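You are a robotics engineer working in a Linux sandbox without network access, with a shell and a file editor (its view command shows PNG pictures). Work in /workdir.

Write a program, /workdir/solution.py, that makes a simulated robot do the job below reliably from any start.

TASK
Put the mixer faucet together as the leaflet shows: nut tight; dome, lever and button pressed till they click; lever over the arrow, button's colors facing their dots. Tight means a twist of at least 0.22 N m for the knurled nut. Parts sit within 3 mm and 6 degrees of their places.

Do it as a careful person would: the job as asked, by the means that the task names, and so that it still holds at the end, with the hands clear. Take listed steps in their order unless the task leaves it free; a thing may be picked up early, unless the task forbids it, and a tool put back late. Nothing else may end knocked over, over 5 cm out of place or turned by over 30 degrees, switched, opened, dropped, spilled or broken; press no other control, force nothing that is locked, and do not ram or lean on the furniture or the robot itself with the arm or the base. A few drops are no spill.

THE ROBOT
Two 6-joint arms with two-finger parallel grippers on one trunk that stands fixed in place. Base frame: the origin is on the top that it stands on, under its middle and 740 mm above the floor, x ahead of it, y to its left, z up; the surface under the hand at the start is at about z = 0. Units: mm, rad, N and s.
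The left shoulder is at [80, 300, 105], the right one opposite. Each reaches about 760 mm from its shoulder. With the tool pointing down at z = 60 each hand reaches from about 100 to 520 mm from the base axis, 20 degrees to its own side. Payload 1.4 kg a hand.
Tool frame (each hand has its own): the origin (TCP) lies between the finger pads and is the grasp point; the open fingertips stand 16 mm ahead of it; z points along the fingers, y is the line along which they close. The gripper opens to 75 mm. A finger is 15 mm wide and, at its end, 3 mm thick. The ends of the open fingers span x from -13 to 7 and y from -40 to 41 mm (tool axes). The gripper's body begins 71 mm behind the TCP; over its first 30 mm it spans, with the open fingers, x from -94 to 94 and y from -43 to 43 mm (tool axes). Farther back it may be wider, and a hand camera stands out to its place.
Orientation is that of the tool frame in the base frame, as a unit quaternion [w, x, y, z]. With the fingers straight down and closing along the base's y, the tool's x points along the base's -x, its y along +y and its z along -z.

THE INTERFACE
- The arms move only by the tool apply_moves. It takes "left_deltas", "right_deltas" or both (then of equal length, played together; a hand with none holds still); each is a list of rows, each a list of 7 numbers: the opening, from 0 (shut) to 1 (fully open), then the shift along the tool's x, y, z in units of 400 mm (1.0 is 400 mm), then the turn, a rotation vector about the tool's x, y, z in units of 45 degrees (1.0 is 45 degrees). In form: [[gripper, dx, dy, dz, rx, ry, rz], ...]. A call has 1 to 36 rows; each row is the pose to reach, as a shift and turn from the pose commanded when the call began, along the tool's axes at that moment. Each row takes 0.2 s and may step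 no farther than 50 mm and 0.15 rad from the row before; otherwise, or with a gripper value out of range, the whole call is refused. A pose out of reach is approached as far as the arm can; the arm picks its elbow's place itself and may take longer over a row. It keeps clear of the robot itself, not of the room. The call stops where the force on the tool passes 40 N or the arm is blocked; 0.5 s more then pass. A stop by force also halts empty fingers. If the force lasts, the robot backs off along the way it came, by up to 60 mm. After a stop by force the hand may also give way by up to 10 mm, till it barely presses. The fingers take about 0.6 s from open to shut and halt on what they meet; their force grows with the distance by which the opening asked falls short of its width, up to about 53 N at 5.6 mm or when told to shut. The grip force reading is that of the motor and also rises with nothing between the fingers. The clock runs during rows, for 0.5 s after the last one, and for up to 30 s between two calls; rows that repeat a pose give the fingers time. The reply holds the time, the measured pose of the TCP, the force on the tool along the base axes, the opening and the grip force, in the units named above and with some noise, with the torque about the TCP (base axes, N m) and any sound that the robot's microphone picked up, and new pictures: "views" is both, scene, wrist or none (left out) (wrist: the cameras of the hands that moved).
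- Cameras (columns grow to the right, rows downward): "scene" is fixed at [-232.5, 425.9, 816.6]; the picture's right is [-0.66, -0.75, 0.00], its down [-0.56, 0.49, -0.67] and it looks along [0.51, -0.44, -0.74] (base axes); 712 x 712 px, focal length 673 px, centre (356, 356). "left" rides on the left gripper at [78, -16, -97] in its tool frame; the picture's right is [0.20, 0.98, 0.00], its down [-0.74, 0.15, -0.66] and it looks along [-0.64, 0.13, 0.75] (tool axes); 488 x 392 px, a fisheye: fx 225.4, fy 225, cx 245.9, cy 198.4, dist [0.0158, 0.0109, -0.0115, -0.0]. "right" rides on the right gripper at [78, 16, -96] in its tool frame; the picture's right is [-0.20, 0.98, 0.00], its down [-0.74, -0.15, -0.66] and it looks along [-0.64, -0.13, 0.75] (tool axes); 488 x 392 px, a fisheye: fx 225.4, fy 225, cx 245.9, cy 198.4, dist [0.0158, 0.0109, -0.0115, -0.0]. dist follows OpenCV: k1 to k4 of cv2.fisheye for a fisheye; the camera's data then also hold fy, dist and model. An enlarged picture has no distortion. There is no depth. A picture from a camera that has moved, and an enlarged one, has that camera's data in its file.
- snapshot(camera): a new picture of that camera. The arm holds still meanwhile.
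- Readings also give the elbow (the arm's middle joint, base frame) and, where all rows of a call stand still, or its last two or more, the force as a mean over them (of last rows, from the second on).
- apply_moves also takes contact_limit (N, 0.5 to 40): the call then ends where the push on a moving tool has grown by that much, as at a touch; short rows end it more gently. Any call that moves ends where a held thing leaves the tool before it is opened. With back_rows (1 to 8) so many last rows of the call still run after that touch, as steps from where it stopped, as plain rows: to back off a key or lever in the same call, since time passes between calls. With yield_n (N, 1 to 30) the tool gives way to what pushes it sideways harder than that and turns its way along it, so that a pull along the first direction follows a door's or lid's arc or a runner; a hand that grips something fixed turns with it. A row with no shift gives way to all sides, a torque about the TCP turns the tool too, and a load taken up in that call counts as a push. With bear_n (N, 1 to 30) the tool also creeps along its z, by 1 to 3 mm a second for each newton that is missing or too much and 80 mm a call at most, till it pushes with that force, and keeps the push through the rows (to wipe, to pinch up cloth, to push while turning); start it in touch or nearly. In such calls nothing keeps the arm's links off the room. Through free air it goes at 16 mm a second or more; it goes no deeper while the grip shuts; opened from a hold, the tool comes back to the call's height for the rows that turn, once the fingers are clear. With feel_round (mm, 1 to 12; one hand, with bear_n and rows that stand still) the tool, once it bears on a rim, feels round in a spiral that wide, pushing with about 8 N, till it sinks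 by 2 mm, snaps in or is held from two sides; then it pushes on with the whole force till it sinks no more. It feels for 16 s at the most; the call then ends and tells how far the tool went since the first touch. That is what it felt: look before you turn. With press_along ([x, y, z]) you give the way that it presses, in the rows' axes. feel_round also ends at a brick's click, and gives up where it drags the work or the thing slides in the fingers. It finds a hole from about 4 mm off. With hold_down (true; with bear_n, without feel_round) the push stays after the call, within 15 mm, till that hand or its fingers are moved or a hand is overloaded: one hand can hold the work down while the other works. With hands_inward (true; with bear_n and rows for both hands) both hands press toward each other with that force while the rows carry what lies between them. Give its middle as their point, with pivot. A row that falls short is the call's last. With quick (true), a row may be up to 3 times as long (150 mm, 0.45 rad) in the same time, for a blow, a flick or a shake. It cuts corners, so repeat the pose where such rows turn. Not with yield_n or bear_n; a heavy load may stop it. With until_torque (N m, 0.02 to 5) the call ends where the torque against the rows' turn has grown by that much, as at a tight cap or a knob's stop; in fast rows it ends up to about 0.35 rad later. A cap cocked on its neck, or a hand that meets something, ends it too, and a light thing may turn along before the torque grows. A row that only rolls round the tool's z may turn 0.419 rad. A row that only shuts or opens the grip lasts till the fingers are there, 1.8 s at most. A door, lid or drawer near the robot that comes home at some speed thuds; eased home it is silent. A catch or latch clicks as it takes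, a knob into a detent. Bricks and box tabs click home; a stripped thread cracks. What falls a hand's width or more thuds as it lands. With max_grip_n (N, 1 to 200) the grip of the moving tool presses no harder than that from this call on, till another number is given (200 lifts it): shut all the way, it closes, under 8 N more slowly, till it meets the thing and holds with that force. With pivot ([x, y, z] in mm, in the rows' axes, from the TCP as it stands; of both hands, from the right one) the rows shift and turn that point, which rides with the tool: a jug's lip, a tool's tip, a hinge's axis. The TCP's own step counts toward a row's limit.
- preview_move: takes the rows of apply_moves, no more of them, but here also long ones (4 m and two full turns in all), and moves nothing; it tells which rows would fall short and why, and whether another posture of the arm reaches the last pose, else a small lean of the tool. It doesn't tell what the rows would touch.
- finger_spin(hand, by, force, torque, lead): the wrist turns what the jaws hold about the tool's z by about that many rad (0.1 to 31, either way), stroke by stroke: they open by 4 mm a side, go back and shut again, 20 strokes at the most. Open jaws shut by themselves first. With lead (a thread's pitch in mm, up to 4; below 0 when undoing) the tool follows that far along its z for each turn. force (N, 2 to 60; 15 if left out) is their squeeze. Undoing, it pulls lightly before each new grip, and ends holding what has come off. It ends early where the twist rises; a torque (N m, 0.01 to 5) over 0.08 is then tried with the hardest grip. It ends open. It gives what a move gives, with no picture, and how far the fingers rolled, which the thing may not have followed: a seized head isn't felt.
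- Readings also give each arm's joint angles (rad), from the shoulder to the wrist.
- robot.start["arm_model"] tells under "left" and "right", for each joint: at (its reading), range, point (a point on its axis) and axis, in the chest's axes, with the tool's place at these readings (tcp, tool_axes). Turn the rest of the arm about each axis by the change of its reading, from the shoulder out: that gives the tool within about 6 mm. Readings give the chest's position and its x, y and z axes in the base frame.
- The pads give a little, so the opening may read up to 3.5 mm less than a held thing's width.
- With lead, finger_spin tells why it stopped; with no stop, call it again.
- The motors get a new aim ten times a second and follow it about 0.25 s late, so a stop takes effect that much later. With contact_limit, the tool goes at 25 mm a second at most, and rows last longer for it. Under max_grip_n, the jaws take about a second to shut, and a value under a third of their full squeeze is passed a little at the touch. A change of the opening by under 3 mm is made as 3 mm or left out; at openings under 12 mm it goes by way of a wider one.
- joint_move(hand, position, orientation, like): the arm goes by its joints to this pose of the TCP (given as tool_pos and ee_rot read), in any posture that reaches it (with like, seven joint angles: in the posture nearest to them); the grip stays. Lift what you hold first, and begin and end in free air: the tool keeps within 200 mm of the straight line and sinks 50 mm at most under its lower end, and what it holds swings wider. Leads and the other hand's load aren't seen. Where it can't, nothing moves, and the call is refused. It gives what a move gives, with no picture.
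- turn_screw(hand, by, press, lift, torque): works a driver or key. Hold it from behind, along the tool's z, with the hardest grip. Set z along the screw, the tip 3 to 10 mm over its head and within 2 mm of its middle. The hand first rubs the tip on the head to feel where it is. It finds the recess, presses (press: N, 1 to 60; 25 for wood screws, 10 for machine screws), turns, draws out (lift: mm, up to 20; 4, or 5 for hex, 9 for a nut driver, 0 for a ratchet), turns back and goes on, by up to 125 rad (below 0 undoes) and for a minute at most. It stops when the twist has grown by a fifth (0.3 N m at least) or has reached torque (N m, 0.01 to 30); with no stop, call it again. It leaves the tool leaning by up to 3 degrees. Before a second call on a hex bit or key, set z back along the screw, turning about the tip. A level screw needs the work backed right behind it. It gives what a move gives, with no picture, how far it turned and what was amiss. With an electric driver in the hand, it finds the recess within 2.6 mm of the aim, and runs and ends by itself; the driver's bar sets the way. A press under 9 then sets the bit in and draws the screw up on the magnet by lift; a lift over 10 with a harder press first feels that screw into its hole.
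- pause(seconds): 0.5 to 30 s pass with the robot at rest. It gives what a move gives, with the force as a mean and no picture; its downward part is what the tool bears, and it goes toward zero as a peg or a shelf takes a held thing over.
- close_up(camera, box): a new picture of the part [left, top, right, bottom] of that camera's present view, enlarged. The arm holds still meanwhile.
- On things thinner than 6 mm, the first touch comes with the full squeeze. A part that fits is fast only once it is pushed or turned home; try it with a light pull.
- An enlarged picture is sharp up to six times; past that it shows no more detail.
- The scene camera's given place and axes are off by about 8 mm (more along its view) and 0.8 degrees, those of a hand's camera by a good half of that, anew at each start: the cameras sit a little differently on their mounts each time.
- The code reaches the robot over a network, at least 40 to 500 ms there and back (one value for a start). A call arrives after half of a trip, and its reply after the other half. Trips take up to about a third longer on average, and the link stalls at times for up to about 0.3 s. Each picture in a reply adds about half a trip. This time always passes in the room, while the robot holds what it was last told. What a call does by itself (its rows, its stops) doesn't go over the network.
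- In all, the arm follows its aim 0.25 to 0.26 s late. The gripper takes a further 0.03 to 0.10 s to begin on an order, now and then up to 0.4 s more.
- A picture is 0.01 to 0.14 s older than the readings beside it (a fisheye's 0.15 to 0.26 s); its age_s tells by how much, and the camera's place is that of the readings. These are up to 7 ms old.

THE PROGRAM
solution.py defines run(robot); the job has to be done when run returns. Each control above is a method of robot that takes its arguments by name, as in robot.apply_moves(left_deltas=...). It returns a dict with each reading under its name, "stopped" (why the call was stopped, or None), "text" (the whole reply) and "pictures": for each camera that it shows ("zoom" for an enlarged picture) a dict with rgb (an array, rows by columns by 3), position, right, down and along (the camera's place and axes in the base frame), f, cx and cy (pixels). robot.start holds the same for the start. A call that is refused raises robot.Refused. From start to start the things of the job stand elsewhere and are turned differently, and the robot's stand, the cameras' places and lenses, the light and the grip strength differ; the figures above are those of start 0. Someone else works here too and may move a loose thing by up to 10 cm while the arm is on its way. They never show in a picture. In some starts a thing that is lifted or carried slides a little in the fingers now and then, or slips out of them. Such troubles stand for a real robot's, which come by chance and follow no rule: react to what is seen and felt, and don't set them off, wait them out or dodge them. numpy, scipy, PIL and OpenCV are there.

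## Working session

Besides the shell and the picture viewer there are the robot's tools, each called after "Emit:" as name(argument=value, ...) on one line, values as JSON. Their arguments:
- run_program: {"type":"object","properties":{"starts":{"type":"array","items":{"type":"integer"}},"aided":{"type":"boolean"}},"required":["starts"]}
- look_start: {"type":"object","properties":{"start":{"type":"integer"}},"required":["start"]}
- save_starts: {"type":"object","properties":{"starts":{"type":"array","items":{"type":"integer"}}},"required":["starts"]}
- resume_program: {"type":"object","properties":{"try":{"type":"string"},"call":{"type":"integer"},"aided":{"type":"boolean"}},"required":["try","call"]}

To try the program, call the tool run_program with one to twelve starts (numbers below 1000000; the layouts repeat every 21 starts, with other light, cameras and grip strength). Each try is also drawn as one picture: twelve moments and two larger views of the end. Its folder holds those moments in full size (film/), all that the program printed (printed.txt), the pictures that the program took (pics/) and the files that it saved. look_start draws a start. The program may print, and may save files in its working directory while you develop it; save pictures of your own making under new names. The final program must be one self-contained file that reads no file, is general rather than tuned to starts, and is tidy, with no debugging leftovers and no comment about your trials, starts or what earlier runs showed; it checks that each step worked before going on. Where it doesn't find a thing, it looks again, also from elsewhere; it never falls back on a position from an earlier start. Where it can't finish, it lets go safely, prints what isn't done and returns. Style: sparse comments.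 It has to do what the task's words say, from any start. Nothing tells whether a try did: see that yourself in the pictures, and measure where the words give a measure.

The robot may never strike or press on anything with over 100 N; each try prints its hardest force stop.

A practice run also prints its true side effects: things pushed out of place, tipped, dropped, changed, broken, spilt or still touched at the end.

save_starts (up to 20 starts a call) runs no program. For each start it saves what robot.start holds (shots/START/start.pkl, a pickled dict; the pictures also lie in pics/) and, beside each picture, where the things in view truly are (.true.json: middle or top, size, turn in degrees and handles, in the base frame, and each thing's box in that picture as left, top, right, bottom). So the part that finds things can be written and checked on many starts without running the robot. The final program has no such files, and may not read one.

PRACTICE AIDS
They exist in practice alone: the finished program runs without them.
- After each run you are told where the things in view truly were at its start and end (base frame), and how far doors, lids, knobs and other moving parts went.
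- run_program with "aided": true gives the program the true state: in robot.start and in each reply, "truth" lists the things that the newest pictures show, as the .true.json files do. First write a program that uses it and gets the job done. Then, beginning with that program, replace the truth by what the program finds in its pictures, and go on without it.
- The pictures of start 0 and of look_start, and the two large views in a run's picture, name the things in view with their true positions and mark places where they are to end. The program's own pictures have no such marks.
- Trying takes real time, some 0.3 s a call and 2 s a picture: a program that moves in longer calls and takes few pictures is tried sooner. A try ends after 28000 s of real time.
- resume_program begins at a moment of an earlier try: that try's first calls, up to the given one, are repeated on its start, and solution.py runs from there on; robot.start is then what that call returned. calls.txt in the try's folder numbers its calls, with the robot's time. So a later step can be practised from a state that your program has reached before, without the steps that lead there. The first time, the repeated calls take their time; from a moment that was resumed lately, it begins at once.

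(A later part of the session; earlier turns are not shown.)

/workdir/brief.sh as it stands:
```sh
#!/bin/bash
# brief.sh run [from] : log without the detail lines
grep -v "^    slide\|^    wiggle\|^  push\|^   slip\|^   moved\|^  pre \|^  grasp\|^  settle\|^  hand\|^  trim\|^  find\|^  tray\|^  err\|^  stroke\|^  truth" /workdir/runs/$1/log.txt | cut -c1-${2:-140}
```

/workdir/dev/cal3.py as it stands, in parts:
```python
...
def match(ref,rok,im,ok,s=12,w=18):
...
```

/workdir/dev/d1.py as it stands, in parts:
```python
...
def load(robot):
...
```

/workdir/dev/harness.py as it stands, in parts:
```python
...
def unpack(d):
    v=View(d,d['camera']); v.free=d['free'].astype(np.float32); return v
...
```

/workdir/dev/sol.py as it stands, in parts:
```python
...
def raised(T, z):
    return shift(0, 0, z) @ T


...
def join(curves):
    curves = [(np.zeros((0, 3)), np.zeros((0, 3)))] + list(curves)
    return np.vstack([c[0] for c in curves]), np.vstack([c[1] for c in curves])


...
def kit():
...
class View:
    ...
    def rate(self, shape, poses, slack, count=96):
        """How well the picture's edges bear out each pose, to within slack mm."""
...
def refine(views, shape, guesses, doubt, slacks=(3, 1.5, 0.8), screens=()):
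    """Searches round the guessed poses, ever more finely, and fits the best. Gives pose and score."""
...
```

Emit:
run_program(starts=[63,51,53,54,55,57,58,59,60], aided=true)

```text
start 63: the program ran to its end; ended at 1478 s after 673 calls; force stops 0; side effects: none; picture: runs/043_start63/film.png
truly, at the start (base frame, mm): foot ring middle [277.0, 218.0, 10.0], turned -98.0 degrees; glide ring middle [275.0, 394.0, 15.0], turned -94.0 degrees; glide ring middle [269.0, 307.0, 15.0], turned -94.0 degrees; swivel spout middle [354.0, 316.0, 57.0], turned 176.0 degrees; valve cartridge middle [352.0, -236.0, 42.0], turned -66.0 degrees; knurled nut middle [370.0, -310.0, 18.0], turned -92.0 degrees; dome cover middle [367.0, -398.0, 13.0], turned -92.0 degrees; faucet lever middle [253.0, -414.0, 11.0], turned 70.0 degrees; hot and cold button middle [299.0, -345.0, 11.0], turned -63.0 degrees; parts tray middle [311.0, 304.0, 37.0], turned -94.0 degrees; parts tray middle [328.0, -309.0, 11.0], turned -92.0 degrees; faucet block middle [315.0, -13.0, 61.0], turned -90.0 degrees; leaflet middle [572.0, -23.0, 133.0], turned -80.0 degrees
truly, at the end (base frame, mm): foot ring middle [315.0, -13.0, 38.0], turned -82.0 degrees; glide ring middle [315.0, -13.0, 101.0], turned -129.0 degrees; glide ring middle [315.0, -13.0, 46.0], turned -142.0 degrees; swivel spout middle [255.0, -10.0, 100.0], turned -92.0 degrees; knurled nut middle [315.0, -13.0, 118.0], turned -64.0 degrees; dome cover middle [315.0, -13.0, 134.0], turned -54.0 degrees; faucet lever middle [277.0, -12.0, 159.0], turned -91.0 degrees; hot and cold button middle [315.0, -13.0, 174.0], turned -90.0 degrees; parts tray middle [311.0, 304.0, 37.0], turned -94.0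 degrees; parts tray middle [328.0, -309.0, 11.0], turned -92.0 degrees

start 51: the program ran to its end; ended at 1314 s after 595 calls; force stops 0; side effects: none; picture: runs/043_start51/film.png
truly, at the start (base frame, mm): foot ring middle [225.0, 356.0, 6.0], turned 55.0 degrees; glide ring middle [278.0, 260.0, 15.0], turned -90.0 degrees; glide ring middle [278.0, 172.0, 15.0], turned -90.0 degrees; swivel spout middle [364.0, 84.0, 31.0], turned 1.0 degrees; valve cartridge middle [337.0, -322.0, 42.0], turned -162.0 degrees; knurled nut middle [362.0, -398.0, 18.0], turned -90.0 degrees; dome cover middle [362.0, -486.0, 13.0], turned -90.0 degrees; faucet lever middle [278.0, -451.0, 19.0], turned 0.0 degrees; hot and cold button middle [198.0, -374.0, 7.0], turned -87.0 degrees; parts tray middle [320.0, 172.0, 37.0], turned -90.0 degrees; parts tray middle [320.0, -398.0, 11.0], turned -90.0 degrees; faucet block middle [315.0, -113.0, 61.0], turned -90.0 degrees
truly, at the end (base frame, mm): foot ring middle [315.0, -113.0, 38.0], turned 5.0 degrees; glide ring middle [315.0, -113.0, 101.0], turned -170.0 degrees; glide ring middle [315.0, -113.0, 46.0], turned -147.0 degrees; swivel spout middle [255.0, -112.0, 100.0], turned -90.0 degrees; knurled nut middle [315.0, -113.0, 118.0], turned -42.0 degrees; dome cover middle [315.0, -113.0, 134.0], turned -13.0 degrees; faucet lever middle [277.0, -113.0, 159.0], turned -91.0 degrees; hot and cold button middle [315.0, -113.0, 175.0], turned -89.0 degrees; parts tray middle [320.0, -398.0, 11.0], turned -90.0 degrees; parts tray middle [320.0, 172.0, 37.0], turned -90.0 degrees; faucet block middle [315.0, -113.0, 61.0], turned -90.0 degrees; leaflet middle [550.0, -207.0, 133.0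], turned -85.0 degrees

start 53: the program ran to its end; ended at 1477 s after 694 calls; force stops 0; side effects: none; picture: runs/043_start53/film.png
truly, at the start (base frame, mm): foot ring middle [191.0, 238.0, 6.0], turned 64.0 degrees; glide ring middle [282.0, 185.0, 15.0], turned -89.0 degrees; glide ring middle [283.0, 97.0, 15.0], turned -89.0 degrees; swivel spout middle [367.0, 114.0, 57.0], turned -179.0 degrees; valve cartridge middle [337.0, -415.0, 42.0], turned -2.0 degrees; knurled nut middle [374.0, -499.0, 18.0], turned -94.0 degrees; dome cover middle [369.0, -587.0, 13.0], turned -94.0 degrees; faucet lever middle [176.0, -557.0, 9.0], turned 7.0 degrees; hot and cold button middle [227.0, -431.0, 7.0], turned 62.0 degrees; parts tray middle [332.0, -496.0, 11.0], turned -94.0 degrees; parts tray middle [325.0, 98.0, 37.0], turned -89.0 degrees; leaflet middle [563.0, -55.0, 133.0], turned -95.0 degrees; faucet block middle [315.0, -163.0, 61.0], turned -90.0 degrees
truly, at the end (base frame, mm): foot ring middle [315.0, -163.0, 38.0], turned 4.0 degrees; glide ring middle [315.0, -163.0, 46.0], turned -152.0 degrees; glide ring middle [315.0, -163.0, 101.0], turned -170.0 degrees; swivel spout middle [255.0, -164.0, 100.0], turned -89.0 degrees; knurled nut middle [315.0, -163.0, 118.0], turned -68.0 degrees; dome cover middle [315.0, -163.0, 134.0], turned -81.0 degrees; faucet lever middle [277.0, -163.0, 159.0], turned -91.0 degrees; hot and cold button middle [315.0, -163.0, 174.0], turned -90.0 degrees; parts tray middle [332.0, -496.0, 11.0], turned -94.0 degrees; faucet block middle [315.0, -163.0, 61.0], turned -90.0 degrees; parts tray middle [324.0, 96.0, 37.0], turned -90.0 degrees

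start 54: the program ran to its end; ended at 1197 s after 538 calls; force stops 0; side effects: none; picture: runs/043_start54/film.png
truly, at the start (base frame, mm): foot ring middle [161.0, 97.0, 6.0], turned -28.0 degrees; glide ring middle [297.0, 250.0, 15.0], turned -92.0 degrees; glide ring middle [294.0, 162.0, 15.0], turned -92.0 degrees; swivel spout middle [378.0, 174.0, 57.0], turned 178.0 degrees; valve cartridge middle [339.0, -364.0, 42.0], turned 170.0 degrees; knurled nut middle [377.0, -432.0, 18.0], turned -78.0 degrees; dome cover middle [395.0, -518.0, 13.0], turned -78.0 degrees; faucet lever middle [263.0, -518.0, 12.0], turned -33.0 degrees; hot and cold button middle [260.0, -434.0, 11.0], turned -92.0 degrees; parts tray middle [336.0, 161.0, 37.0], turned -92.0 degrees; parts tray middle [336.0, -441.0, 11.0], turned -78.0 degrees; faucet block middle [315.0, -113.0, 61.0], turned -90.0 degrees; leaflet middle [571.0, -118.0, 133.0], turned -92.0 degrees
truly, at the end (base frame, mm): foot ring middle [315.0, -113.0, 38.0], turned -138.0 degrees; glide ring middle [315.0, -113.0, 46.0], turned -162.0 degrees; glide ring middle [315.0, -113.0, 101.0], turned -146.0 degrees; swivel spout middle [255.0, -113.0, 100.0], turned -90.0 degrees; knurled nut middle [315.0, -113.0, 118.0], turned -53.0 degrees; dome cover middle [315.0, -113.0, 134.0], turned -2.0 degrees; faucet lever middle [277.0, -113.0, 159.0], turned -91.0 degrees; hot and cold button middle [315.0, -113.0, 174.0], turned -88.0 degrees; parts tray middle [336.0, -441.0, 11.0], turned -78.0 degrees; parts tray middle [336.0, 161.0, 37.0], turned -92.0 degrees; faucet block middle [315.0, -113.0, 61.0], turned -90.0 degrees

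start 55: the program ran to its end; ended at 1406 s after 682 calls; force stops 0; side effects: none; picture: runs/043_start55/film.png
truly, at the start (base frame, mm): foot ring middle [113.0, 76.0, 6.0], turned 39.0 degrees; glide ring middle [297.0, 252.0, 15.0], turned -93.0 degrees; glide ring middle [292.0, 164.0, 15.0], turned -93.0 degrees; swivel spout middle [377.0, 175.0, 57.0], turned 177.0 degrees; valve cartridge middle [310.0, -313.0, 42.0], turned -41.0 degrees; knurled nut middle [351.0, -396.0, 18.0], turned -90.0 degrees; dome cover middle [351.0, -484.0, 13.0], turned -90.0 degrees; faucet lever middle [252.0, -381.0, 14.0], turned -106.0 degrees; hot and cold button middle [238.0, -455.0, 11.0], turned -22.0 degrees; parts tray middle [334.0, 162.0, 37.0], turned -93.0 degrees; parts tray middle [309.0, -396.0, 11.0], turned -90.0 degrees; faucet block middle [315.0, -113.0, 61.0], turned -90.0 degrees; leaflet middle [570.0, -98.0, 133.0], turned -86.0 degrees
truly, at the end (base frame, mm): foot ring middle [315.0, -113.0, 38.0], turned -89.0 degrees; glide ring middle [315.0, -114.0, 102.0], turned -153.0 degrees; glide ring middle [315.0, -114.0, 46.0], turned -150.0 degrees; swivel spout middle [255.0, -113.0, 100.0], turned -90.0 degrees; knurled nut middle [315.0, -113.0, 118.0], turned -66.0 degrees; dome cover middle [315.0, -113.0, 134.0], turned -79.0 degrees; faucet lever middle [277.0, -113.0, 159.0], turned -91.0 degrees; hot and cold button middle [315.0, -113.0, 174.0], turned -88.0 degrees; parts tray middle [309.0, -395.0, 11.0], turned -90.0 degrees; parts tray middle [334.0, 162.0, 37.0], turned -93.0 degrees; faucet block middle [315.0, -113.0, 61.0], turned -90.0 degrees

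start 57: the program ran to its end; ended at 1206 s after 598 calls; force stops 0; side effects: none; picture: runs/043_start57/film.png
truly, at the start (base frame, mm): foot ring middle [188.0, 240.0, 6.0], turned 170.0 degrees; glide ring middle [298.0, 236.0, 15.0], turned -95.0 degrees; glide ring middle [291.0, 148.0, 15.0], turned -95.0 degrees; swivel spout middle [376.0, 157.0, 57.0], turned 175.0 degrees; valve cartridge middle [326.0, -342.0, 42.0], turned 6.0 degrees; knurled nut middle [376.0, -432.0, 18.0], turned -82.0 degrees; dome cover middle [396.0, -520.0, 13.0], turned -78.0 degrees; faucet lever middle [300.0, -496.0, 19.0], turned 8.0 degrees; hot and cold button middle [198.0, -347.0, 7.0], turned 16.0 degrees; parts tray middle [333.0, 145.0, 37.0], turned -95.0 degrees; parts tray middle [334.0, -438.0, 11.0], turned -82.0 degrees; faucet block middle [315.0, -113.0, 61.0], turned -90.0 degrees; leaflet middle [572.0, -120.0, 133.0], turned -91.0 degrees
truly, at the end (base frame, mm): glide ring middle [315.0, -114.0, 101.0], turned -144.0 degrees; glide ring middle [315.0, -113.0, 46.0], turned -150.0 degrees; swivel spout middle [255.0, -114.0, 100.0], turned -90.0 degrees; knurled nut middle [315.0, -113.0, 118.0], turned -73.0 degrees; dome cover middle [315.0, -113.0, 134.0], turned -2.0 degrees; faucet lever middle [277.0, -113.0, 159.0], turned -90.0 degrees; hot and cold button middle [314.0, -113.0, 175.0], turned -90.0 degrees; parts tray middle [334.0, -438.0, 11.0], turned -82.0 degrees; parts tray middle [333.0, 145.0, 37.0], turned -95.0 degrees; faucet block middle [315.0, -113.0, 61.0], turned -90.0 degrees

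start 58: the program ran to its end; ended at 1336 s after 607 calls; force stops 0; side effects: none; picture: runs/043_start58/film.png
truly, at the start (base frame, mm): foot ring middle [159.0, 147.0, 6.0], turned 1.0 degrees; glide ring middle [222.0, 313.0, 15.0], turned -87.0 degrees; glide ring middle [227.0, 225.0, 15.0], turned -87.0 degrees; swivel spout middle [311.0, 251.0, 57.0], turned -178.0 degrees; valve cartridge middle [301.0, -263.0, 42.0], turned -12.0 degrees; knurled nut middle [306.0, -345.0, 18.0], turned -95.0 degrees; dome cover middle [298.0, -419.0, 13.0], turned 34.0 degrees; faucet lever middle [166.0, -418.0, 17.0], turned 63.0 degrees; hot and cold button middle [241.0, -315.0, 11.0], turned -146.0 degrees; parts tray middle [269.0, 227.0, 37.0], turned -87.0 degrees; parts tray middle [264.0, -341.0, 11.0], turned -95.0 degrees; faucet block middle [265.0, -63.0, 61.0], turned -90.0 degrees; leaflet middle [500.0, 19.0, 133.0], turned -98.0 degrees
truly, at the end (base frame, mm): glide ring middle [265.0, -63.0, 101.0], turned -40.0 degrees; glide ring middle [265.0, -64.0, 46.0], turned -156.0 degrees; swivel spout middle [205.0, -65.0, 100.0], turned -88.0 degrees; knurled nut middle [265.0, -63.0, 118.0], turned 15.0 degrees; dome cover middle [265.0, -63.0, 134.0], turned 70.0 degrees; faucet lever middle [227.0, -63.0, 159.0], turned -90.0 degrees; hot and cold button middle [265.0, -62.0, 175.0], turned -90.0 degrees; parts tray middle [265.0, -341.0, 11.0], turned -95.0 degrees; parts tray middle [269.0, 227.0, 37.0], turned -87.0 degrees; faucet block middle [265.0, -63.0, 61.0], turned -90.0 degrees

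start 59: the program ran to its end; ended at 1120 s after 574 calls; force stops 0; side effects: none; picture: runs/043_start59/film.png
truly, at the start (base frame, mm): foot ring middle [131.0, 224.0, 6.0], turned -1.0 degrees; glide ring middle [295.0, 246.0, 15.0], turned -92.0 degrees; glide ring middle [292.0, 158.0, 15.0], turned -91.0 degrees; swivel spout middle [382.0, 103.0, 35.0], turned 8.0 degrees; valve cartridge middle [331.0, -309.0, 42.0], turned 99.0 degrees; knurled nut middle [376.0, -411.0, 18.0], turned -92.0 degrees; dome cover middle [373.0, -499.0, 13.0], turned -92.0 degrees; faucet lever middle [258.0, -486.0, 15.0], turned -155.0 degrees; hot and cold button middle [214.0, -352.0, 7.0], turned 105.0 degrees; parts tray middle [334.0, -410.0, 11.0], turned -92.0 degrees; parts tray middle [334.0, 157.0, 37.0], turned -92.0 degrees; leaflet middle [560.0, -159.0, 133.0], turned -88.0 degrees; faucet block middle [315.0, -113.0, 61.0], turned -90.0 degrees
truly, at the end (base frame, mm): foot ring middle [315.0, -113.0, 38.0], turned 175.0 degrees; glide ring middle [315.0, -113.0, 46.0], turned -150.0 degrees; glide ring middle [315.0, -113.0, 101.0], turned -139.0 degrees; swivel spout middle [255.0, -114.0, 100.0], turned -89.0 degrees; knurled nut middle [315.0, -113.0, 118.0], turned -53.0 degrees; dome cover middle [315.0, -113.0, 134.0], turned -18.0 degrees; faucet lever middle [278.0, -112.0, 159.0], turned -92.0 degrees; hot and cold button middle [315.0, -113.0, 174.0], turned -91.0 degrees; parts tray middle [334.0, -408.0, 11.0], turned -92.0 degrees; parts tray middle [334.0, 157.0, 37.0], turned -92.0 degrees; faucet block middle [315.0, -113.0, 61.0], turned -90.0 degrees; leaflet middle [560.0, -159.0, 133.0], turned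 -88.0 degrees

start 60: the program ran to its end; ended at 1410 s after 639 calls; force stops 0; side effects: none; picture: runs/043_start60/film.png
truly, at the start (base frame, mm): foot ring middle [184.0, 129.0, 6.0], turned 57.0 degrees; glide ring middle [281.0, 212.0, 15.0], turned -87.0 degrees; glide ring middle [286.0, 124.0, 15.0], turned -87.0 degrees; swivel spout middle [369.0, 145.0, 57.0], turned -177.0 degrees; valve cartridge middle [328.0, -283.0, 42.0], turned -156.0 degrees; knurled nut middle [362.0, -398.0, 18.0], turned -90.0 degrees; dome cover middle [362.0, -486.0, 13.0], turned -90.0 degrees; faucet lever middle [212.0, -420.0, 12.0], turned 96.0 degrees; hot and cold button middle [251.0, -542.0, 7.0], turned -74.0 degrees; parts tray middle [320.0, -398.0, 11.0], turned -90.0 degrees; parts tray middle [327.0, 127.0, 37.0], turned -87.0 degrees; faucet block middle [315.0, -113.0, 61.0], turned -90.0 degrees; leaflet middle [560.0, -44.0, 133.0], turned -98.0 degrees
truly, at the end (base frame, mm): glide ring middle [315.0, -114.0, 46.0], turned -151.0 degrees; glide ring middle [314.0, -113.0, 101.0], turned -150.0 degrees; swivel spout middle [255.0, -113.0, 100.0], turned -90.0 degrees; knurled nut middle [315.0, -113.0, 118.0], turned -63.0 degrees; dome cover middle [315.0, -113.0, 134.0], turned -20.0 degrees; faucet lever middle [277.0, -113.0, 159.0], turned -91.0 degrees; hot and cold button middle [315.0, -114.0, 174.0], turned -90.0 degrees; parts tray middle [320.0, -398.0, 11.0], turned -90.0 degrees; parts tray middle [327.0, 127.0, 37.0], turned -87.0 degrees; faucet block middle [315.0, -113.0, 61.0], turned -90.0 degrees
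```

```bash
cd /workdir; for s in 63 51 53 54 55 57 58 59 60; do echo "=== $s"; ./brief.sh 043_start$s 130 | grep -v "^  seat\|^   weigh\|CKPT\|calibrated\|spare\|does not\b.*xx" | grep -v "until_torque\|torque against" | cut -c1-110; done | head -150
```

```text
=== 63
   [403] stopped in row 22 (right hand): the torque grew by the amount asked; the commanded pose is now the me
   [411] stopped in row 9 (right hand): the torque grew by the amount asked; the commanded pose is now the mea
   [419] right hand out of reach, approached as far as the arm can: row 1 (row 1: the arm can't take that pose
   [425] stopped in row 3 (right hand): the torque grew by the amount asked; the commanded pose is now the mea
   [436] stopped in row 3 (right hand): the torque grew by the amount asked; the commanded pose is now the mea
   [442] right hand out of reach, approached as far as the arm can: row 1 (row 1: the arm can't take that pose
nut: the nut does not get tight
   [454] stopped in row 10 (right hand): the torque grew by the amount asked; the commanded pose is now the me
   [461] stopped in row 25 (right hand): the torque grew by the amount asked; the commanded pose is now the me
   [523] heard: snap
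   [608] heard: snap
   [658] heard: snap
The faucet is assembled.
END 1477.6 1884.187963962555
=== 51
   [417] stopped in row 21 (right hand): the torque grew by the amount asked; the commanded pose is now the me
   [421] stopped in row 23 (right hand): the torque grew by the amount asked; the commanded pose is now the me
   [473] heard: snap
   [527] heard: snap
   [562] heard: snap
The faucet is assembled.
END 1313.5 1614.1531653404236
=== 53
upper glide ring: the fingers missed the upper glide ring
upper glide ring: out of the left arm's reach
   [467] stopped in row 22 (right hand): the torque grew by the amount asked; the commanded pose is now the me
   [473] stopped in row 10 (right hand): the torque grew by the amount asked; the commanded pose is now the me
dome: the dome is no longer there
   [547] heard: snap
   [629] heard: snap
   [679] heard: snap
The faucet is assembled.
END 1476.9 1823.3946840763092
=== 54
   [362] stopped in row 3 (right hand): the torque grew by the amount asked; the commanded pose is now the mea
   [367] stopped in row 4 (right hand): the torque grew by the amount asked; the commanded pose is now the mea
   [419] heard: snap
   [475] heard: snap
   [524] heard: snap
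The faucet is assembled.
END 1196.8 1389.3861622810364
=== 55
   [340] stopped in row 6 (right hand): the held thing left the tool; the commanded pose is now the measured o
nut: the nut slipped out
   [434] stopped in row 24 (right hand): the torque grew by the amount asked; the commanded pose is now the me
   [442] stopped in row 3 (right hand): the torque grew by the amount asked; the commanded pose is now the mea
   [446] stopped in row 5 (right hand): the torque grew by the amount asked; the commanded pose is now the mea
   [511] heard: snap
   [563] heard: snap
   [647] heard: snap
The faucet is assembled.
END 1406.4 1785.073247909546
=== 57
   [389] stopped in row 24 (right hand): the torque grew by the amount asked; the commanded pose is now the me
   [395] stopped in row 3 (right hand): the torque grew by the amount asked; the commanded pose is now the mea
   [447] heard: snap
   [502] heard: snap
   [565] heard: snap
The faucet is assembled.
END 1206.1 1442.8317437171936
=== 58
   [307] heard: thud | stopped in row 10 (right hand): the held thing left the tool; the commanded pose is now
nut: the nut slipped out
   [397] stopped in row 28 (left hand): the torque grew by the amount asked; the commanded pose is now the mea
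   [403] stopped in row 18 (left hand): the torque grew by the amount asked; the commanded pose is now the mea
   [457] heard: snap
   [537] heard: snap
   [574] heard: snap
The faucet is assembled.
END 1335.6 1601.118043422699
=== 59
   [389] stopped in row 23 (right hand): the torque grew by the amount asked; the commanded pose is now the me
   [395] stopped in row 3 (right hand): the torque grew by the amount asked; the commanded pose is now the mea
   [450] heard: snap
   [502] heard: snap
   [560] heard: snap
The faucet is assembled.
END 1119.8 1429.5690155029297
=== 60
   [316] stopped in row 7 (right hand): the held thing left the tool; the commanded pose is now the measured o
nut: the nut slipped out
   [407] stopped in row 23 (right hand): the torque grew by the amount asked; the commanded pose is now the me
   [413] stopped in row 3 (right hand): the torque grew by the amount asked; the commanded pose is now the mea
   [468] heard: snap
   [523] heard: snap
   [604] heard: snap
   [623] heard: pop
   [625] heard: snap
The faucet is assembled.
END 1409.8 1703.5073688030243
```

```bash
cd /workdir; for s in 58 63 51; do echo "=== $s"; sed -n '/done cartridge/,/done nut/p' runs/043_start$s/log.txt | grep -v "^    slide\|weigh\|^  pre\|^   moved" | sed 's/the commanded pose is now the measured one//; s/stopped in row [0-9]* (.* hand): the torque grew by the amount asked;/TQ/' | cut -c1-175 | awk '{print}' | grep -v "^   \[.*TQ" | tail -42; done
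```

```text
=== 58
== CKPT call 290 t=663.3 real=834 wait=428 pics=81 rss=430 done cartridge
nut right 2.2 spare 15 h 7.0 [  0.    0.  109.5] yaw 30.0 tilt 0.0 lean 29.0
  grasp miss [-0.28 -0.04 -1.11] width 52.4 [0.5 0.  2.1]
   [307] heard: thud | stopped in row 10 (right hand): the held thing left the tool; 
nut: the nut slipped out
  find #45 nut: [  61.6  -171.74    7.16] yaw -55.1 tilt 9.0 score 0.76
  find #46 nut: [  60.22 -174.71   27.77] yaw 48.1 tilt 170.7 score 0.73
nut right 2.8 spare 15 h 13.0 [ -0.    0.  109.5] yaw 50.0 tilt 0.0 lean 29.0
  grasp miss [-0.65 -0.06 -0.22] width 53.2 [0.  0.  3.1]
  hand #50 nut: [  1.    -2.08 173.4 ] yaw 49.1 tilt 1.5 score 0.76
== CKPT call 327 t=732.8 real=904 wait=473 pics=90 rss=430 hover nut
  trim [-0.44  0.15 -0.5 ]
  hand #51 nut: [  0.53   0.7  136.29] yaw 50.3 tilt 0.3 score 0.77
  settle [-0.08 -0.    0.32] [ -0.52   0.15 126.82] yaw 50.0 tilt 0.2
  seat #52 nut: [ -0.02   0.48 108.58] yaw 48.0 tilt 0.9 score 0.62
  stroke 127.8 None [0.01, 0.15, 0.06] 52.0
  stroke 127.5 None [-0.08, -0.14, 0.06] 52.0
  stroke 128.1 None [-0.13, -0.17, 0.09] 53.2
  stroke 128.3 None [0.0, 0.05, 0.03] 53.8
  stroke 128.1 None [0.06, -0.04, -0.01] 53.2
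  stroke 127.6 None [0.13, 0.13, 0.04] 52.0
  stroke 128.2 None [0.02, -0.07, 0.07] 52.0
  stroke 127.6 None [-0.11, -0.13, 0.04] 53.2
  stroke 105.5 TQ  [0.14, 0.15, -0.06] 52.0
  stroke 20.5 TQ  [0.13, -0.03, 0.09] 52.8
  seat #53 nut: [ -0.39  -0.16 104.2 ] yaw 49.0 tilt 0.6 score 0.61
  truth [('rled nut', [265.0, -63.0, 118.0], 15.0, 0), ('et block', [265.0, -63.0, 61.0], -90.0, 0)]
== CKPT call 407 t=991.1 real=1186 wait=746 pics=96 rss=430 done nut
=== 63
== CKPT call 309 t=695.0 real=913 wait=451 pics=88 rss=416 done cartridge
nut right 2.1 spare 15 h 6.0 [ -0.   -0.  109.5] yaw 0.0 tilt 0.0 lean 22.0
  grasp miss [ 0.35  0.75 -0.44] width 53.0 [-2.1 -0.3  0.6]
  hand #53 nut: [ -0.95   0.13 170.12] yaw 0.1 tilt 2.9 score 0.73
== CKPT call 326 t=725.4 real=942 wait=474 pics=92 rss=416 hover nut
  trim [0.32 0.27 0.19]
  hand #54 nut: [ -0.56   0.26 137.57] yaw -0.1 tilt 0.1 score 0.73
  settle [-0.05 -0.31  0.1 ] [  0.28  -0.04 127.29] yaw 0.2 tilt 0.0
  seat #55 nut: [ -0.08   0.18 108.77] yaw -4.6 tilt 0.9 score 0.63
  stroke 127.9 None [0.0, 0.01, 0.08] 53.2
  stroke 127.6 None [-0.1, 0.04, 0.08] 53.8
  stroke 127.9 None [0.01, -0.06, 0.08] 53.4
  stroke 127.6 None [-0.07, 0.02, 0.07] 52.1
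  stroke 127.4 None [0.17, 0.07, 0.05] 52.1
  stroke 128.0 None [0.02, 0.01, 0.03] 53.2
  stroke 127.4 None [-0.11, 0.06, 0.01] 53.8
  stroke 127.3 None [-0.1, 0.11, 0.05] 53.0
  stroke 80.9 TQ  [-0.15, 0.02, -0.05] 52.1
  stroke 37.0 None [0.01, 0.15, 0.4] 53.6
  stroke 27.7 TQ  [0.08, 0.03, -0.01] 52.4
  stroke 36.3 None [0.02, -0.11, 0.52] 53.6
   [419] right hand out of reach, approached as far as the arm can: row 1 (row 1: the arm can't take that pose from this posture; short by 0.0 mm and 0.087 rad)
  stroke 1.5 TQ  [-0.04, 0.03, -0.02] 52.8
  stroke 38.4 None [0.01, 0.02, 0.1] 52.4
  stroke 1.7 TQ  [-0.05, 0.16, -0.05] 53.0
  stroke 36.6 None [0.01, 0.06, 0.55] 53.4
   [442] right hand out of reach, approached as far as the arm can: row 1 (row 1: the arm can't take that pose from this posture; short by 0.0 mm and 0.07 rad)
nut: the nut does not get tight
  seat #56 nut: [ -0.23  -0.06 104.52] yaw -8.0 tilt 0.6 score 0.62
  stroke 30.0 TQ  [0.05, 0.01, -0.06] 52.5
  stroke 30.5 TQ  [0.03, -0.05, 0.04] 52.4
  seat #57 nut: [ -0.1   -0.33 104.55] yaw -8.8 tilt 0.8 score 0.64
  truth [('rled nut', [315.0, -13.0, 118.0], -64.0, 0), ('et block', [315.0, -13.0, 61.0], -90.0, 0)]
== CKPT call 464 t=1113.2 real=1383 wait=901 pics=100 rss=416 done nut
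=== 51
== CKPT call 330 t=789.1 real=972 wait=504 pics=96 rss=427 done cartridge
nut right 2.2 spare 15 h 7.0 [ -0.   -0.  109.5] yaw 20.0 tilt 0.0 lean 29.0
  grasp miss [-0.44  0.32  0.29] width 52.8 [-0.3 -0.4  0.2]
  hand #46 nut: [ -0.2   -4.16 172.19] yaw 19.6 tilt 1.0 score 0.76
== CKPT call 347 t=817.2 real=1001 wait=527 pics=100 rss=427 hover nut
  trim [ 0.33 -0.27 -0.25]
  hand #47 nut: [ -1.07   0.93 135.91] yaw 20.0 tilt 0.1 score 0.76
  settle [ 0.42  0.1  -0.61] [  0.75  -0.17 126.15] yaw 20.2 tilt 0.3
  seat #48 nut: [ -0.07   0.1  108.91] yaw 22.3 tilt 0.5 score 0.66
  stroke 128.3 None [-0.13, 0.07, 0.02] 52.5
  stroke 127.4 None [0.31, -0.09, 0.06] 53.6
  stroke 127.8 None [-0.02, 0.08, 0.07] 53.8
  stroke 127.8 None [0.17, -0.07, 0.07] 52.5
  stroke 127.3 None [0.1, -0.06, 0.06] 52.8
  stroke 127.8 None [0.22, -0.06, 0.04] 53.6
  stroke 127.3 None [-0.07, 0.19, 0.0] 53.8
  stroke 127.2 None [-0.14, 0.18, 0.04] 52.5
  stroke 77.9 TQ  [-0.08, 0.0, -0.03] 52.0
  stroke 26.2 TQ  [0.08, -0.08, 0.02] 52.8
  seat #49 nut: [ -0.25  -0.02 104.33] yaw 18.1 tilt 0.8 score 0.67
  truth [('rled nut', [315.0, -113.0, 118.0], -42.0, 0), ('et block', [315.0, -113.0, 61.0], -90.0, 0)]
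== CKPT call 424 t=1048.5 real=1277 wait=795 pics=106 rss=427 done nut
```

```bash
cd /workdir; grep -H "slipped out\|no longer there" runs/0[234][0-9]*/log.txt | grep -v 041_ | sed 's/runs.//; s/.log.txt//' | cut -c1-90 | head -30; grep -B6 -A6 "nut slipped" runs/043_start55/log.txt runs/043_start60/log.txt | cut -d- -f2- | cut -c1-150; sed -n '/done spout/,/done upper/p' runs/043_start53/log.txt | grep -v "weigh\|moved in" | cut -c1-150
```

```text
030_start14:nut: the nut is no longer there
030_start14:dome: the dome slipped out
032_start19:nut: the nut slipped out
032_start19:lever: the lever slipped out
032_start4:button: the button is no longer there
033_start2:lower glide ring: the lower glide ring is no longer there
033_start3:dome: the dome slipped out
033_start5:dome: the dome slipped out
033_start5:button: the button is no longer there
036_start19:foot ring: the foot ring is no longer there
036_start19:dome: the dome slipped out
036_start2:spout: the spout is no longer there
036_start6:lever: the lever is no longer there
036_start7:dome: the dome slipped out
039_start29:spout: the spout slipped out
039_start35:button: the button is no longer there
043_start53:dome: the dome is no longer there
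043_start55:nut: the nut slipped out
043_start58:nut: the nut slipped out
043_start60:nut: the nut slipped out
nut right 2.1 spare 15 h 6.0 [  0.   -0.  109.5] yaw -30.0 tilt 0.0 lean 22.0
  pre #50 nut: [  36.29 -282.36    3.55] yaw -62.7 tilt 1.1 score 0.67
  pre #51 nut: [  35.77 -281.38    3.52] yaw -62.7 tilt 0.6 score 0.71
  pre #52 nut: [  35.77 -281.61    3.73] yaw -62.7 tilt 0.7 score 0.73
  grasp miss [-1.55  0.18 -0.35] width 52.3 [1.1 0.1 3.5]
   [340] stopped in row 6 (right hand): the held thing left the tool; the commanded pose is now the measured one
runs/043_start55/log.txt:nut: the nut slipped out
   weigh 0.71 [0.71] [-0.06 -0.26 -0.31] [ -0.15  -0.17 -11.39]
  find #53 nut: [  29.51 -279.73    2.99] yaw 46.1 tilt 1.0 score 0.78
   weigh 0.64 [0.65] [-0.05 -0.12  0.14] [ 0.22  0.08 19.82]
  find #54 nut: [  28.83 -275.81   27.66] yaw 179.4 tilt 178.5 score 0.69
nut right 2.1 spare 15 h 6.0 [  0.    0.  109.5] yaw 90.0 tilt 0.0 lean 22.0
  pre #55 nut: [  28.   -280.1     3.93] yaw 46.1 tilt 0.6 score 0.65
-
nut right 2.1 spare 15 h 6.0 [  0.   -0.  109.5] yaw -30.0 tilt 0.0 lean 22.0
  pre #47 nut: [  46.48 -285.92    3.24] yaw -61.5 tilt 0.8 score 0.68
  pre #48 nut: [  46.99 -286.29    3.33] yaw -61.5 tilt 1.0 score 0.72
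  pre #49 nut: [  47.6  -286.18    2.75] yaw -61.5 tilt 1.1 score 0.74
  grasp miss [-0.66  0.2   0.09] width 52.0 [0.9 0.1 4. ]
   [316] stopped in row 7 (right hand): the held thing left the tool; the commanded pose is now the measured one
runs/043_start60/log.txt:nut: the nut slipped out
   weigh 0.65 [0.64] [-0.79 -0.86  1.19] [ -0.51   0.06 -15.24]
  find #50 nut: [  56.7  -241.99    3.22] yaw -15.2 tilt 0.7 score 0.73
nut right 2.1 spare 15 h 6.0 [  0.   -0.  109.5] yaw 10.0 tilt 0.0 lean 22.0
  pre #51 nut: [  56.43 -242.4     3.35] yaw -15.2 tilt 0.8 score 0.68
  pre #52 nut: [  56.75 -242.67    3.11] yaw -15.2 tilt 0.9 score 0.69
  pre #53 nut: [  57.07 -243.24    3.07] yaw -15.2 tilt 1.1 score 0.74
== CKPT call 266 t=660.1 real=835 wait=418 pics=75 rss=422 done spout
upper glide ring right 3.4 spare 15 h 2.0 [ -0.  -0. 107.] yaw 60.0 tilt 0.0 lean 29.0
  pre #38 upper glide ring: [-31.69 260.39  12.07] yaw 49.6 tilt 0.3 score 0.87
  pre #39 upper glide ring: [-32.02 260.45  11.9 ] yaw 49.6 tilt 0.3 score 0.85
  pre #40 upper glide ring: [-32.42 260.49  12.17] yaw 49.6 tilt 0.2 score 0.81
  grasp miss [-0.08  0.11  0.47] width 6.3 [-0.2  0.1  0.2]
upper glide ring: the fingers missed the upper glide ring
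  find #41 upper glide ring: [-21.84 243.64   7.55] yaw -153.8 tilt 10.5 score 0.85
upper glide ring left 4.1 spare 15 h 2.0 [ -0.  -0. 107.] yaw -150.0 tilt 0.0 lean 29.0
  pre #42 upper glide ring: [-21.17 240.2    8.3 ] yaw -153.8 tilt 10.4 score 0.87
  pre #43 upper glide ring: [-21.26 240.01   8.81] yaw -153.8 tilt 10.5 score 0.84
  pre #44 upper glide ring: [-20.17 240.65   8.66] yaw -153.7 tilt 10.7 score 0.80
  grasp miss [ 0.25 -0.36  0.13] width 50.5 [0.2 0.4 3.3]
  hand #45 upper glide ring: [  9.13   4.3  149.81] yaw -149.6 tilt 2.0 score 0.70
== CKPT call 304 t=738.1 real=905 wait=463 pics=84 rss=422 hover upper glide ring
upper glide ring: out of the left arm's reach
upper glide ring left 4.5 spare 15 h 2.0 [-20. 180.   4.] yaw -140.0 tilt 0.0 lean 28.0
  hand #46 upper glide ring: [-14.05 180.25  75.27] yaw -139.5 tilt 0.5 score 0.68
upper glide ring right 3.3 spare 15 h 2.0 [ -0.  -0. 107.] yaw 170.0 tilt 0.0 lean 22.0
  pre #47 upper glide ring: [-21.77 180.05   3.26] yaw -140.0 tilt 0.4 score 0.90
  pre #48 upper glide ring: [-21.78 180.29   3.37] yaw -140.0 tilt 0.3 score 0.88
  pre #49 upper glide ring: [-21.44 180.07   3.43] yaw -140.0 tilt 0.3 score 0.85
  grasp miss [ 0.16  0.66 -0.08] width 48.8 [ 0.7 -0.2  2.5]
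  hand #50 upper glide ring: [  0.24   0.9  140.45] yaw 170.5 tilt 0.8 score 0.71
== CKPT call 334 t=790.4 real=957 wait=504 pics=89 rss=422 hover upper glide ring
  trim [ 0.23 -0.49 -0.29]
  hand #51 upper glide ring: [  0.55  -1.06 132.27] yaw 170.0 tilt 0.6 score 0.70
  settle [ 0.21 -0.18 -1.94] [  0.44  -0.67 121.77] yaw 170.0 tilt 0.5
    slide 115.8 [  0.49  -0.49 115.07] yaw 170.0 tilt 0.3 [0.1 0.5 0. ]
    slide 106.1 [ -0.04  -0.27 105.39] yaw 170.2 tilt 0.2 [0.8 0.6 0.3]
  seat #52 upper glide ring: [-0.05 -0.15 99.54] yaw 171.3 tilt 0.9 score 0.65
  truth [('ide ring', [315.0, -163.0, 46.0], -152.0, 0), ('ide ring', [315.0, -163.0, 101.0], -170.0, 2), ('et block', [315.0, -163.0, 61.0], -90.0, 0
== CKPT call 350 t=811.9 real=983 wait=526 pics=93 rss=422 done upper glide ring
```

```bash
cd /workdir; grep -h "glide ring \(left\|right\)" runs/0{36,39,43}_*/log.txt | awk '{print $1,$4,$5,$9,$NF}' | sort | awk '{printf "%s | ", $0} END {print ""}'; python3 - <<'EOF'
import cv2,numpy as np
a=[cv2.resize(cv2.imread(f'/workdir/runs/043_start53/v_{n}.jpg'),(600,600)) for n in ('040_pre','041_find')]
cv2.imwrite('/tmp/m.jpg',np.hstack(a))
EOF
sed -n '/done lever/,$p' runs/043_start60/log.txt | grep -v "weigh\|moved in\|  pre\|find" | cut -c1-150
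```

```text
lower left 2.6 -1.0 29.0 | lower left 2.6 -1.0 29.0 | lower left 2.7 -1.0 29.0 | lower left 2.7 -1.0 29.0 | lower left 2.7 -1.0 29.0 | lower left 2.7 -1.0 29.0 | lower left 2.7 -1.0 29.0 | lower left 2.7 -1.0 29.0 | lower left 2.7 -2.0 22.0 | lower left 2.8 -1.0 29.0 | lower left 2.8 -1.0 29.0 | lower left 2.8 -1.0 29.0 | lower left 2.8 -2.0 22.0 | lower left 2.9 -1.0 29.0 | lower left 2.9 -1.0 29.0 | lower left 2.9 -2.0 15.0 | lower left 3.0 -2.0 22.0 | lower left 3.1 -1.0 29.0 | lower left 7.7 0.0 -6.0 | lower right 3.2 2.0 22.0 | upper left 3.3 1.0 15.0 | upper left 3.3 2.0 29.0 | upper left 3.4 2.0 22.0 | upper left 3.4 2.0 22.0 | upper left 3.4 2.0 22.0 | upper left 3.4 2.0 29.0 | upper left 3.4 2.0 29.0 | upper left 3.4 2.0 29.0 | upper left 3.4 2.0 29.0 | upper left 3.4 2.0 29.0 | upper left 3.4 2.0 29.0 | upper left 3.5 2.0 29.0 | upper left 3.5 2.0 29.0 | upper left 3.5 2.0 29.0 | upper left 3.6 2.0 29.0 | upper left 3.6 2.0 29.0 | upper left 3.7 3.0 36.0 | upper left 4.1 2.0 29.0 | upper left 4.5 2.0 28.0 | upper left 5.5 2.0 22.0 | upper right 3.3 2.0 22.0 | upper right 3.4 2.0 29.0 | 
== CKPT call 526 t=1206.2 real=1437 wait=941 pics=121 rss=426 done lever
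button right 7.8 spare 15 h 12.0 [-125. -420.    0.] yaw -20.0 tilt 0.0 lean 36.0
  grasp miss [ 0.57 -0.86 -2.79] width 13.6 [-0.1  0.3 -0.7]
  hand #75 button: [-118.69 -419.65   68.86] yaw -19.5 tilt 0.4 score 0.91
button right 4.6 spare 15 h 11.0 [  0.   -0.  167.5] yaw -0.0 tilt 0.0 lean 29.0
  grasp miss [ 0.53  0.54 -1.99] width 13.6 [-0.2  1.6  0.5]
  hand #79 button: [  0.95  -1.32 194.35] yaw -3.9 tilt 0.8 score 0.94
== CKPT call 573 t=1291.9 real=1537 wait=1024 pics=129 rss=426 hover button
  trim [ 0.03  0.15 -0.42]
  hand #80 button: [  0.62  -1.07 186.39] yaw -1.3 tilt 0.5 score 0.95
  settle [0.3  0.29 0.04] [  0.33   0.44 176.62] yaw -0.0 tilt 0.1
    slide 170.6 [  0.3   0.4 171.8] yaw -0.0 tilt 0.0 [0.8 1.  1. ]
    slide 166.1 [  0.13   0.67 168.68] yaw 0.0 tilt 0.4 [ 0.8 -0.1  2.6]
  seat #81 button: [ -0.15  -0.35 168.43] yaw 5.3 tilt 0.5 score 0.81
  push 3 [  0.14   0.35 180.42] [-0.32  0.38 -0.1 ] [0.9 0.5 3.6] 0.0
  push 7 [ -0.18   0.37 180.02] [-0.24  0.44 -0.05] [0.5 0.9 6.4] 0.0
  push 11 [ -0.26  -0.38 179.34] [-0.44  0.72 -0.05] [0.1 1.1 7.2] 0.0
   [604] heard: snap
  push 15 [ -1.29   0.07 177.64] [-0.55  0.86  0.06] [ 1.2  0.8 12.4] 0.0
  seat #82 button: [  0.02   0.06 167.34] yaw 5.3 tilt 2.5 score 0.75
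  grasp miss [0.1  1.52 0.08] width 13.6 [-0.4  1.3  1.3]
   [623] heard: pop
   [625] heard: snap
  seat #86 button: [  0.18  -0.45 167.39] yaw -0.7 tilt 0.8 score 0.79
  truth [('d button', [315.0, -114.0, 174.0], -90.0, 0), ('et block', [315.0, -113.0, 61.0], -90.0, 0)]
== CKPT call 627 t=1373.5 real=1658 wait=1133 pics=141 rss=426 done button
  seat #87 spout: [ 0.22  1.49 49.64] yaw -0.6 tilt 2.2 score 0.75
  seat #88 lever: [  0.49   0.5  143.09] yaw -0.7 tilt 0.2 score 0.84
The faucet is assembled.
END 1409.8 1703.5073688030243
```

View /tmp/m.jpg

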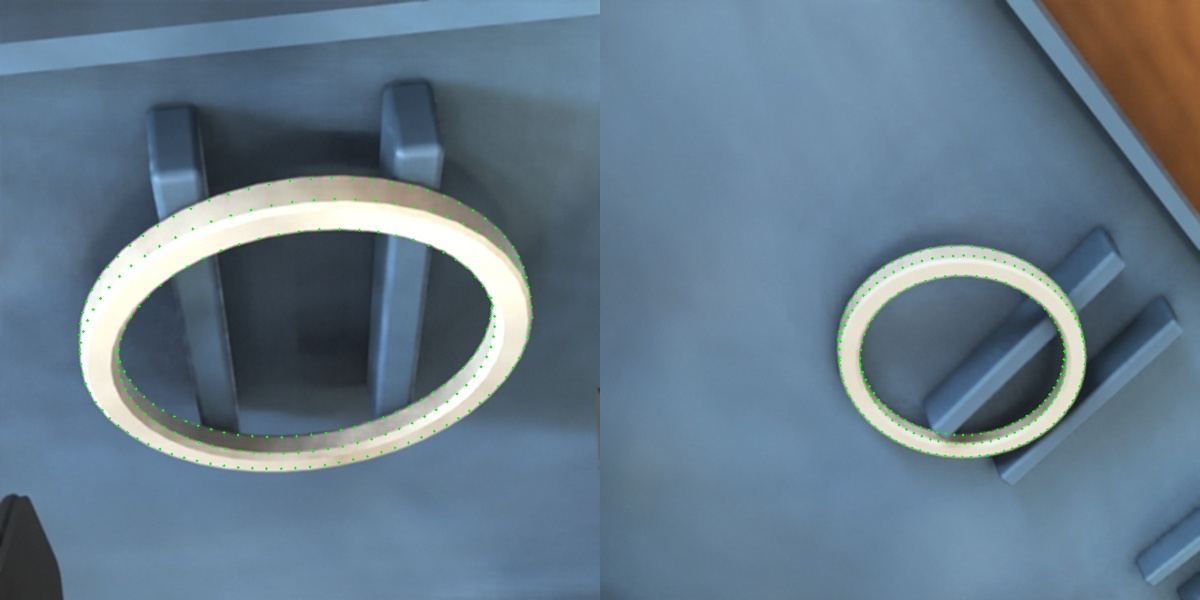

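```bash
cd /workdir; python3 - <<'EOF'
import re,glob,collections
R=collections.defaultdict(list)
for f in sorted(glob.glob('runs/043*/log.txt')):
    last=None;cur=[]
    L=[l for l in open(f) if not l.startswith('   weigh')]
    for l in L+['x']:
        m=re.match(r'  find #(\d+) (.*): .* tilt ([\d.]+) score ([\d.]+)',l)
        if cur and (not m or m[2]!=last): R[last].append(' '.join(cur)); cur=[]
        if m: last=m[2]; cur.append(f'{float(m[3]):.0f}:{m[4][1:]}')
for k,v in R.items(): print(k,' | '.join(v))
EOF
grep -h "CKPT.*found\|CKPT.*calibrated" runs/043_start6*/log.txt | cut -c1-100
```

```text
foot ring 1:.60 2:.60 4:.48 1:.83 | 0:.87 | 0:.82 | 0:.88 | 0:.81 | 1:.81 | 0:.83 | 4:.46 0:.63 0:.69 0:.65 0:.83 | 0:.83
lower glide ring 0:.90 | 3:.48 0:.91 | 0:.90 | 2:.49 1:.91 | 0:.90 | 0:.90 | 1:.89 | 0:.91 | 1:.45 1:.89
spout 32:.70 | 1:.76 | 1:.69 90:.37 | 1:.76 | 1:.74 | 1:.71 | 28:.70 | 0:.72 | 1:.71
upper glide ring 1:.90 | 3:.48 1:.77 | 10:.85 | 1:.87 | 2:.55 0:.91 | 0:.90 | 1:.90 | 0:.90 | 0:.88 | 0:.48 1:.91
cartridge 0:.84 | 1:.83 | 1:.76 | 0:.69 140:.37 90:.22 | 1:.70 90:.30 0:.80 | 0:.77 | 0:.89 | 0:.76 | 0:.87 | 1:.83
nut 1:.75 | 1:.76 180:.71 | 0:.75 178:.69 | 1:.74 180:.70 | 1:.78 178:.69 | 1:.74 179:.71 | 1:.75 179:.72 | 9:.76 171:.73 | 1:.73 180:.70 | 1:.75 180:.71 | 1:.73 | 1:.79 179:.74
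dome 0:.62 | 1:.66 | 0:.63 6:.26 0:.69 | 1:.75 | 1:.70 | 1:.71 | 1:.71 | 1:.70 | 1:.72 | 1:.73 | 1:.74
lever 0:.81 | 14:.77 174:.43 | 17:.75 | 165:.68 12:.76 | 0:.84 180:.72 | 2:.83 174:.66 | 11:.78 173:.58 | 8:.77 176:.54 8:.63 | 11:.80 172:.56 11:.60
button 1:.84 | 2:.88 | 3:.76 138:.78 | 1:.86 88:.74 | 1:.82 | 1:.88 86:.73 | 4:.84 | 1:.82 88:.67 | 2:.87 89:.73
== CKPT call 48 t=123.1 real=101 wait=73 pics=23 rss=341 calibrated
== CKPT call 104 t=373.6 real=530 wait=196 pics=44 rss=401 found
== CKPT call 45 t=109.1 real=86 wait=64 pics=22 rss=322 calibrated
== CKPT call 97 t=321.8 real=499 wait=168 pics=42 rss=389 found
```

```bash
cd /workdir; grep -H "find #.* foot ring" runs/043_start{51,60,63}/log.txt | cut -c1-130; cat > dev/w23.py <<'EOF'
"""cross scores of the ring-like parts"""
from harness import *
import collections,io,contextlib
R=collections.defaultdict(list)
K={p.name:p for p in kit()}; names=['foot ring','lower glide ring','dome']
for f in sorted(glob.glob('/workdir/runs/04[3]*/v_*.pkl')+glob.glob('/workdir/runs/039*/v_*.pkl')):
    d=pickle.load(open(f,'rb')); n=d[1].replace('upper','lower')
    if d[0]!='find' or n not in names or d[4]<K[n].clear: continue
    v=unpack(d[2]); T=d[3]
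    for m in names:
        g=[raised(T,z) for z in (-4,0,0,4,8)]
        U,s=refine([v],K[m].shape,g,[.08,.08,.1,2.5,2.5,4]); R[n,m].append((s+v.rate(K[m].shape,U[None],1.2)[0])/2)
for k,r in R.items(): print(k,np.percentile(r,[0,10,50,90,100]))
EOF
cd dev; python3 w23.py
```

```text
runs/043_start51/log.txt:  find #0 foot ring: [-35.62 283.27   3.35] yaw -109.3 tilt 0.7 score 0.60
runs/043_start51/log.txt:  find #1 foot ring: [-34.37 372.62   3.28] yaw -45.3 tilt 1.5 score 0.60
runs/043_start51/log.txt:  find #2 foot ring: [  47.37 -376.      1.52] yaw -38.7 tilt 3.9 score 0.48
runs/043_start51/log.txt:  find #3 foot ring: [-89.03 470.17   1.2 ] yaw 109.8 tilt 0.8 score 0.83
runs/043_start60/log.txt:  find #0 foot ring: [  48.03 -374.04    2.48] yaw -57.5 tilt 3.5 score 0.46
runs/043_start60/log.txt:  find #1 foot ring: [-31.13 241.31   3.25] yaw 133.9 tilt 0.4 score 0.63
runs/043_start60/log.txt:  find #2 foot ring: [-36.34 331.75   2.32] yaw 114.6 tilt 0.4 score 0.69
runs/043_start60/log.txt:  find #3 foot ring: [-36.79 329.79   2.5 ] yaw 119.7 tilt 0.1 score 0.65
runs/043_start60/log.txt:  find #4 foot ring: [-131.27  242.83    1.65] yaw -162.4 tilt 0.3 score 0.83
runs/043_start63/log.txt:  find #0 foot ring: [-37.92 229.62   5.48] yaw 64.1 tilt 0.4 score 0.83
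('foot ring', 'foot ring') [0.81 0.81 0.83 0.87 0.87]
('foot ring', 'lower glide ring') [0.66 0.69 0.71 0.75 0.78]
('foot ring', 'dome') [0.42 0.44 0.48 0.55 0.56]
('lower glide ring', 'foot ring') [0.53 0.56 0.58 0.62 0.64]
('lower glide ring', 'lower glide ring') [0.78 0.88 0.91 0.92 0.92]
('lower glide ring', 'dome') [0.39 0.47 0.54 0.58 0.6 ]
('dome', 'foot ring') [0.42 0.43 0.46 0.53 0.55]
('dome', 'lower glide ring') [0.43 0.45 0.49 0.52 0.53]
('dome', 'dome') [0.66 0.7  0.73 0.83 0.85]
```

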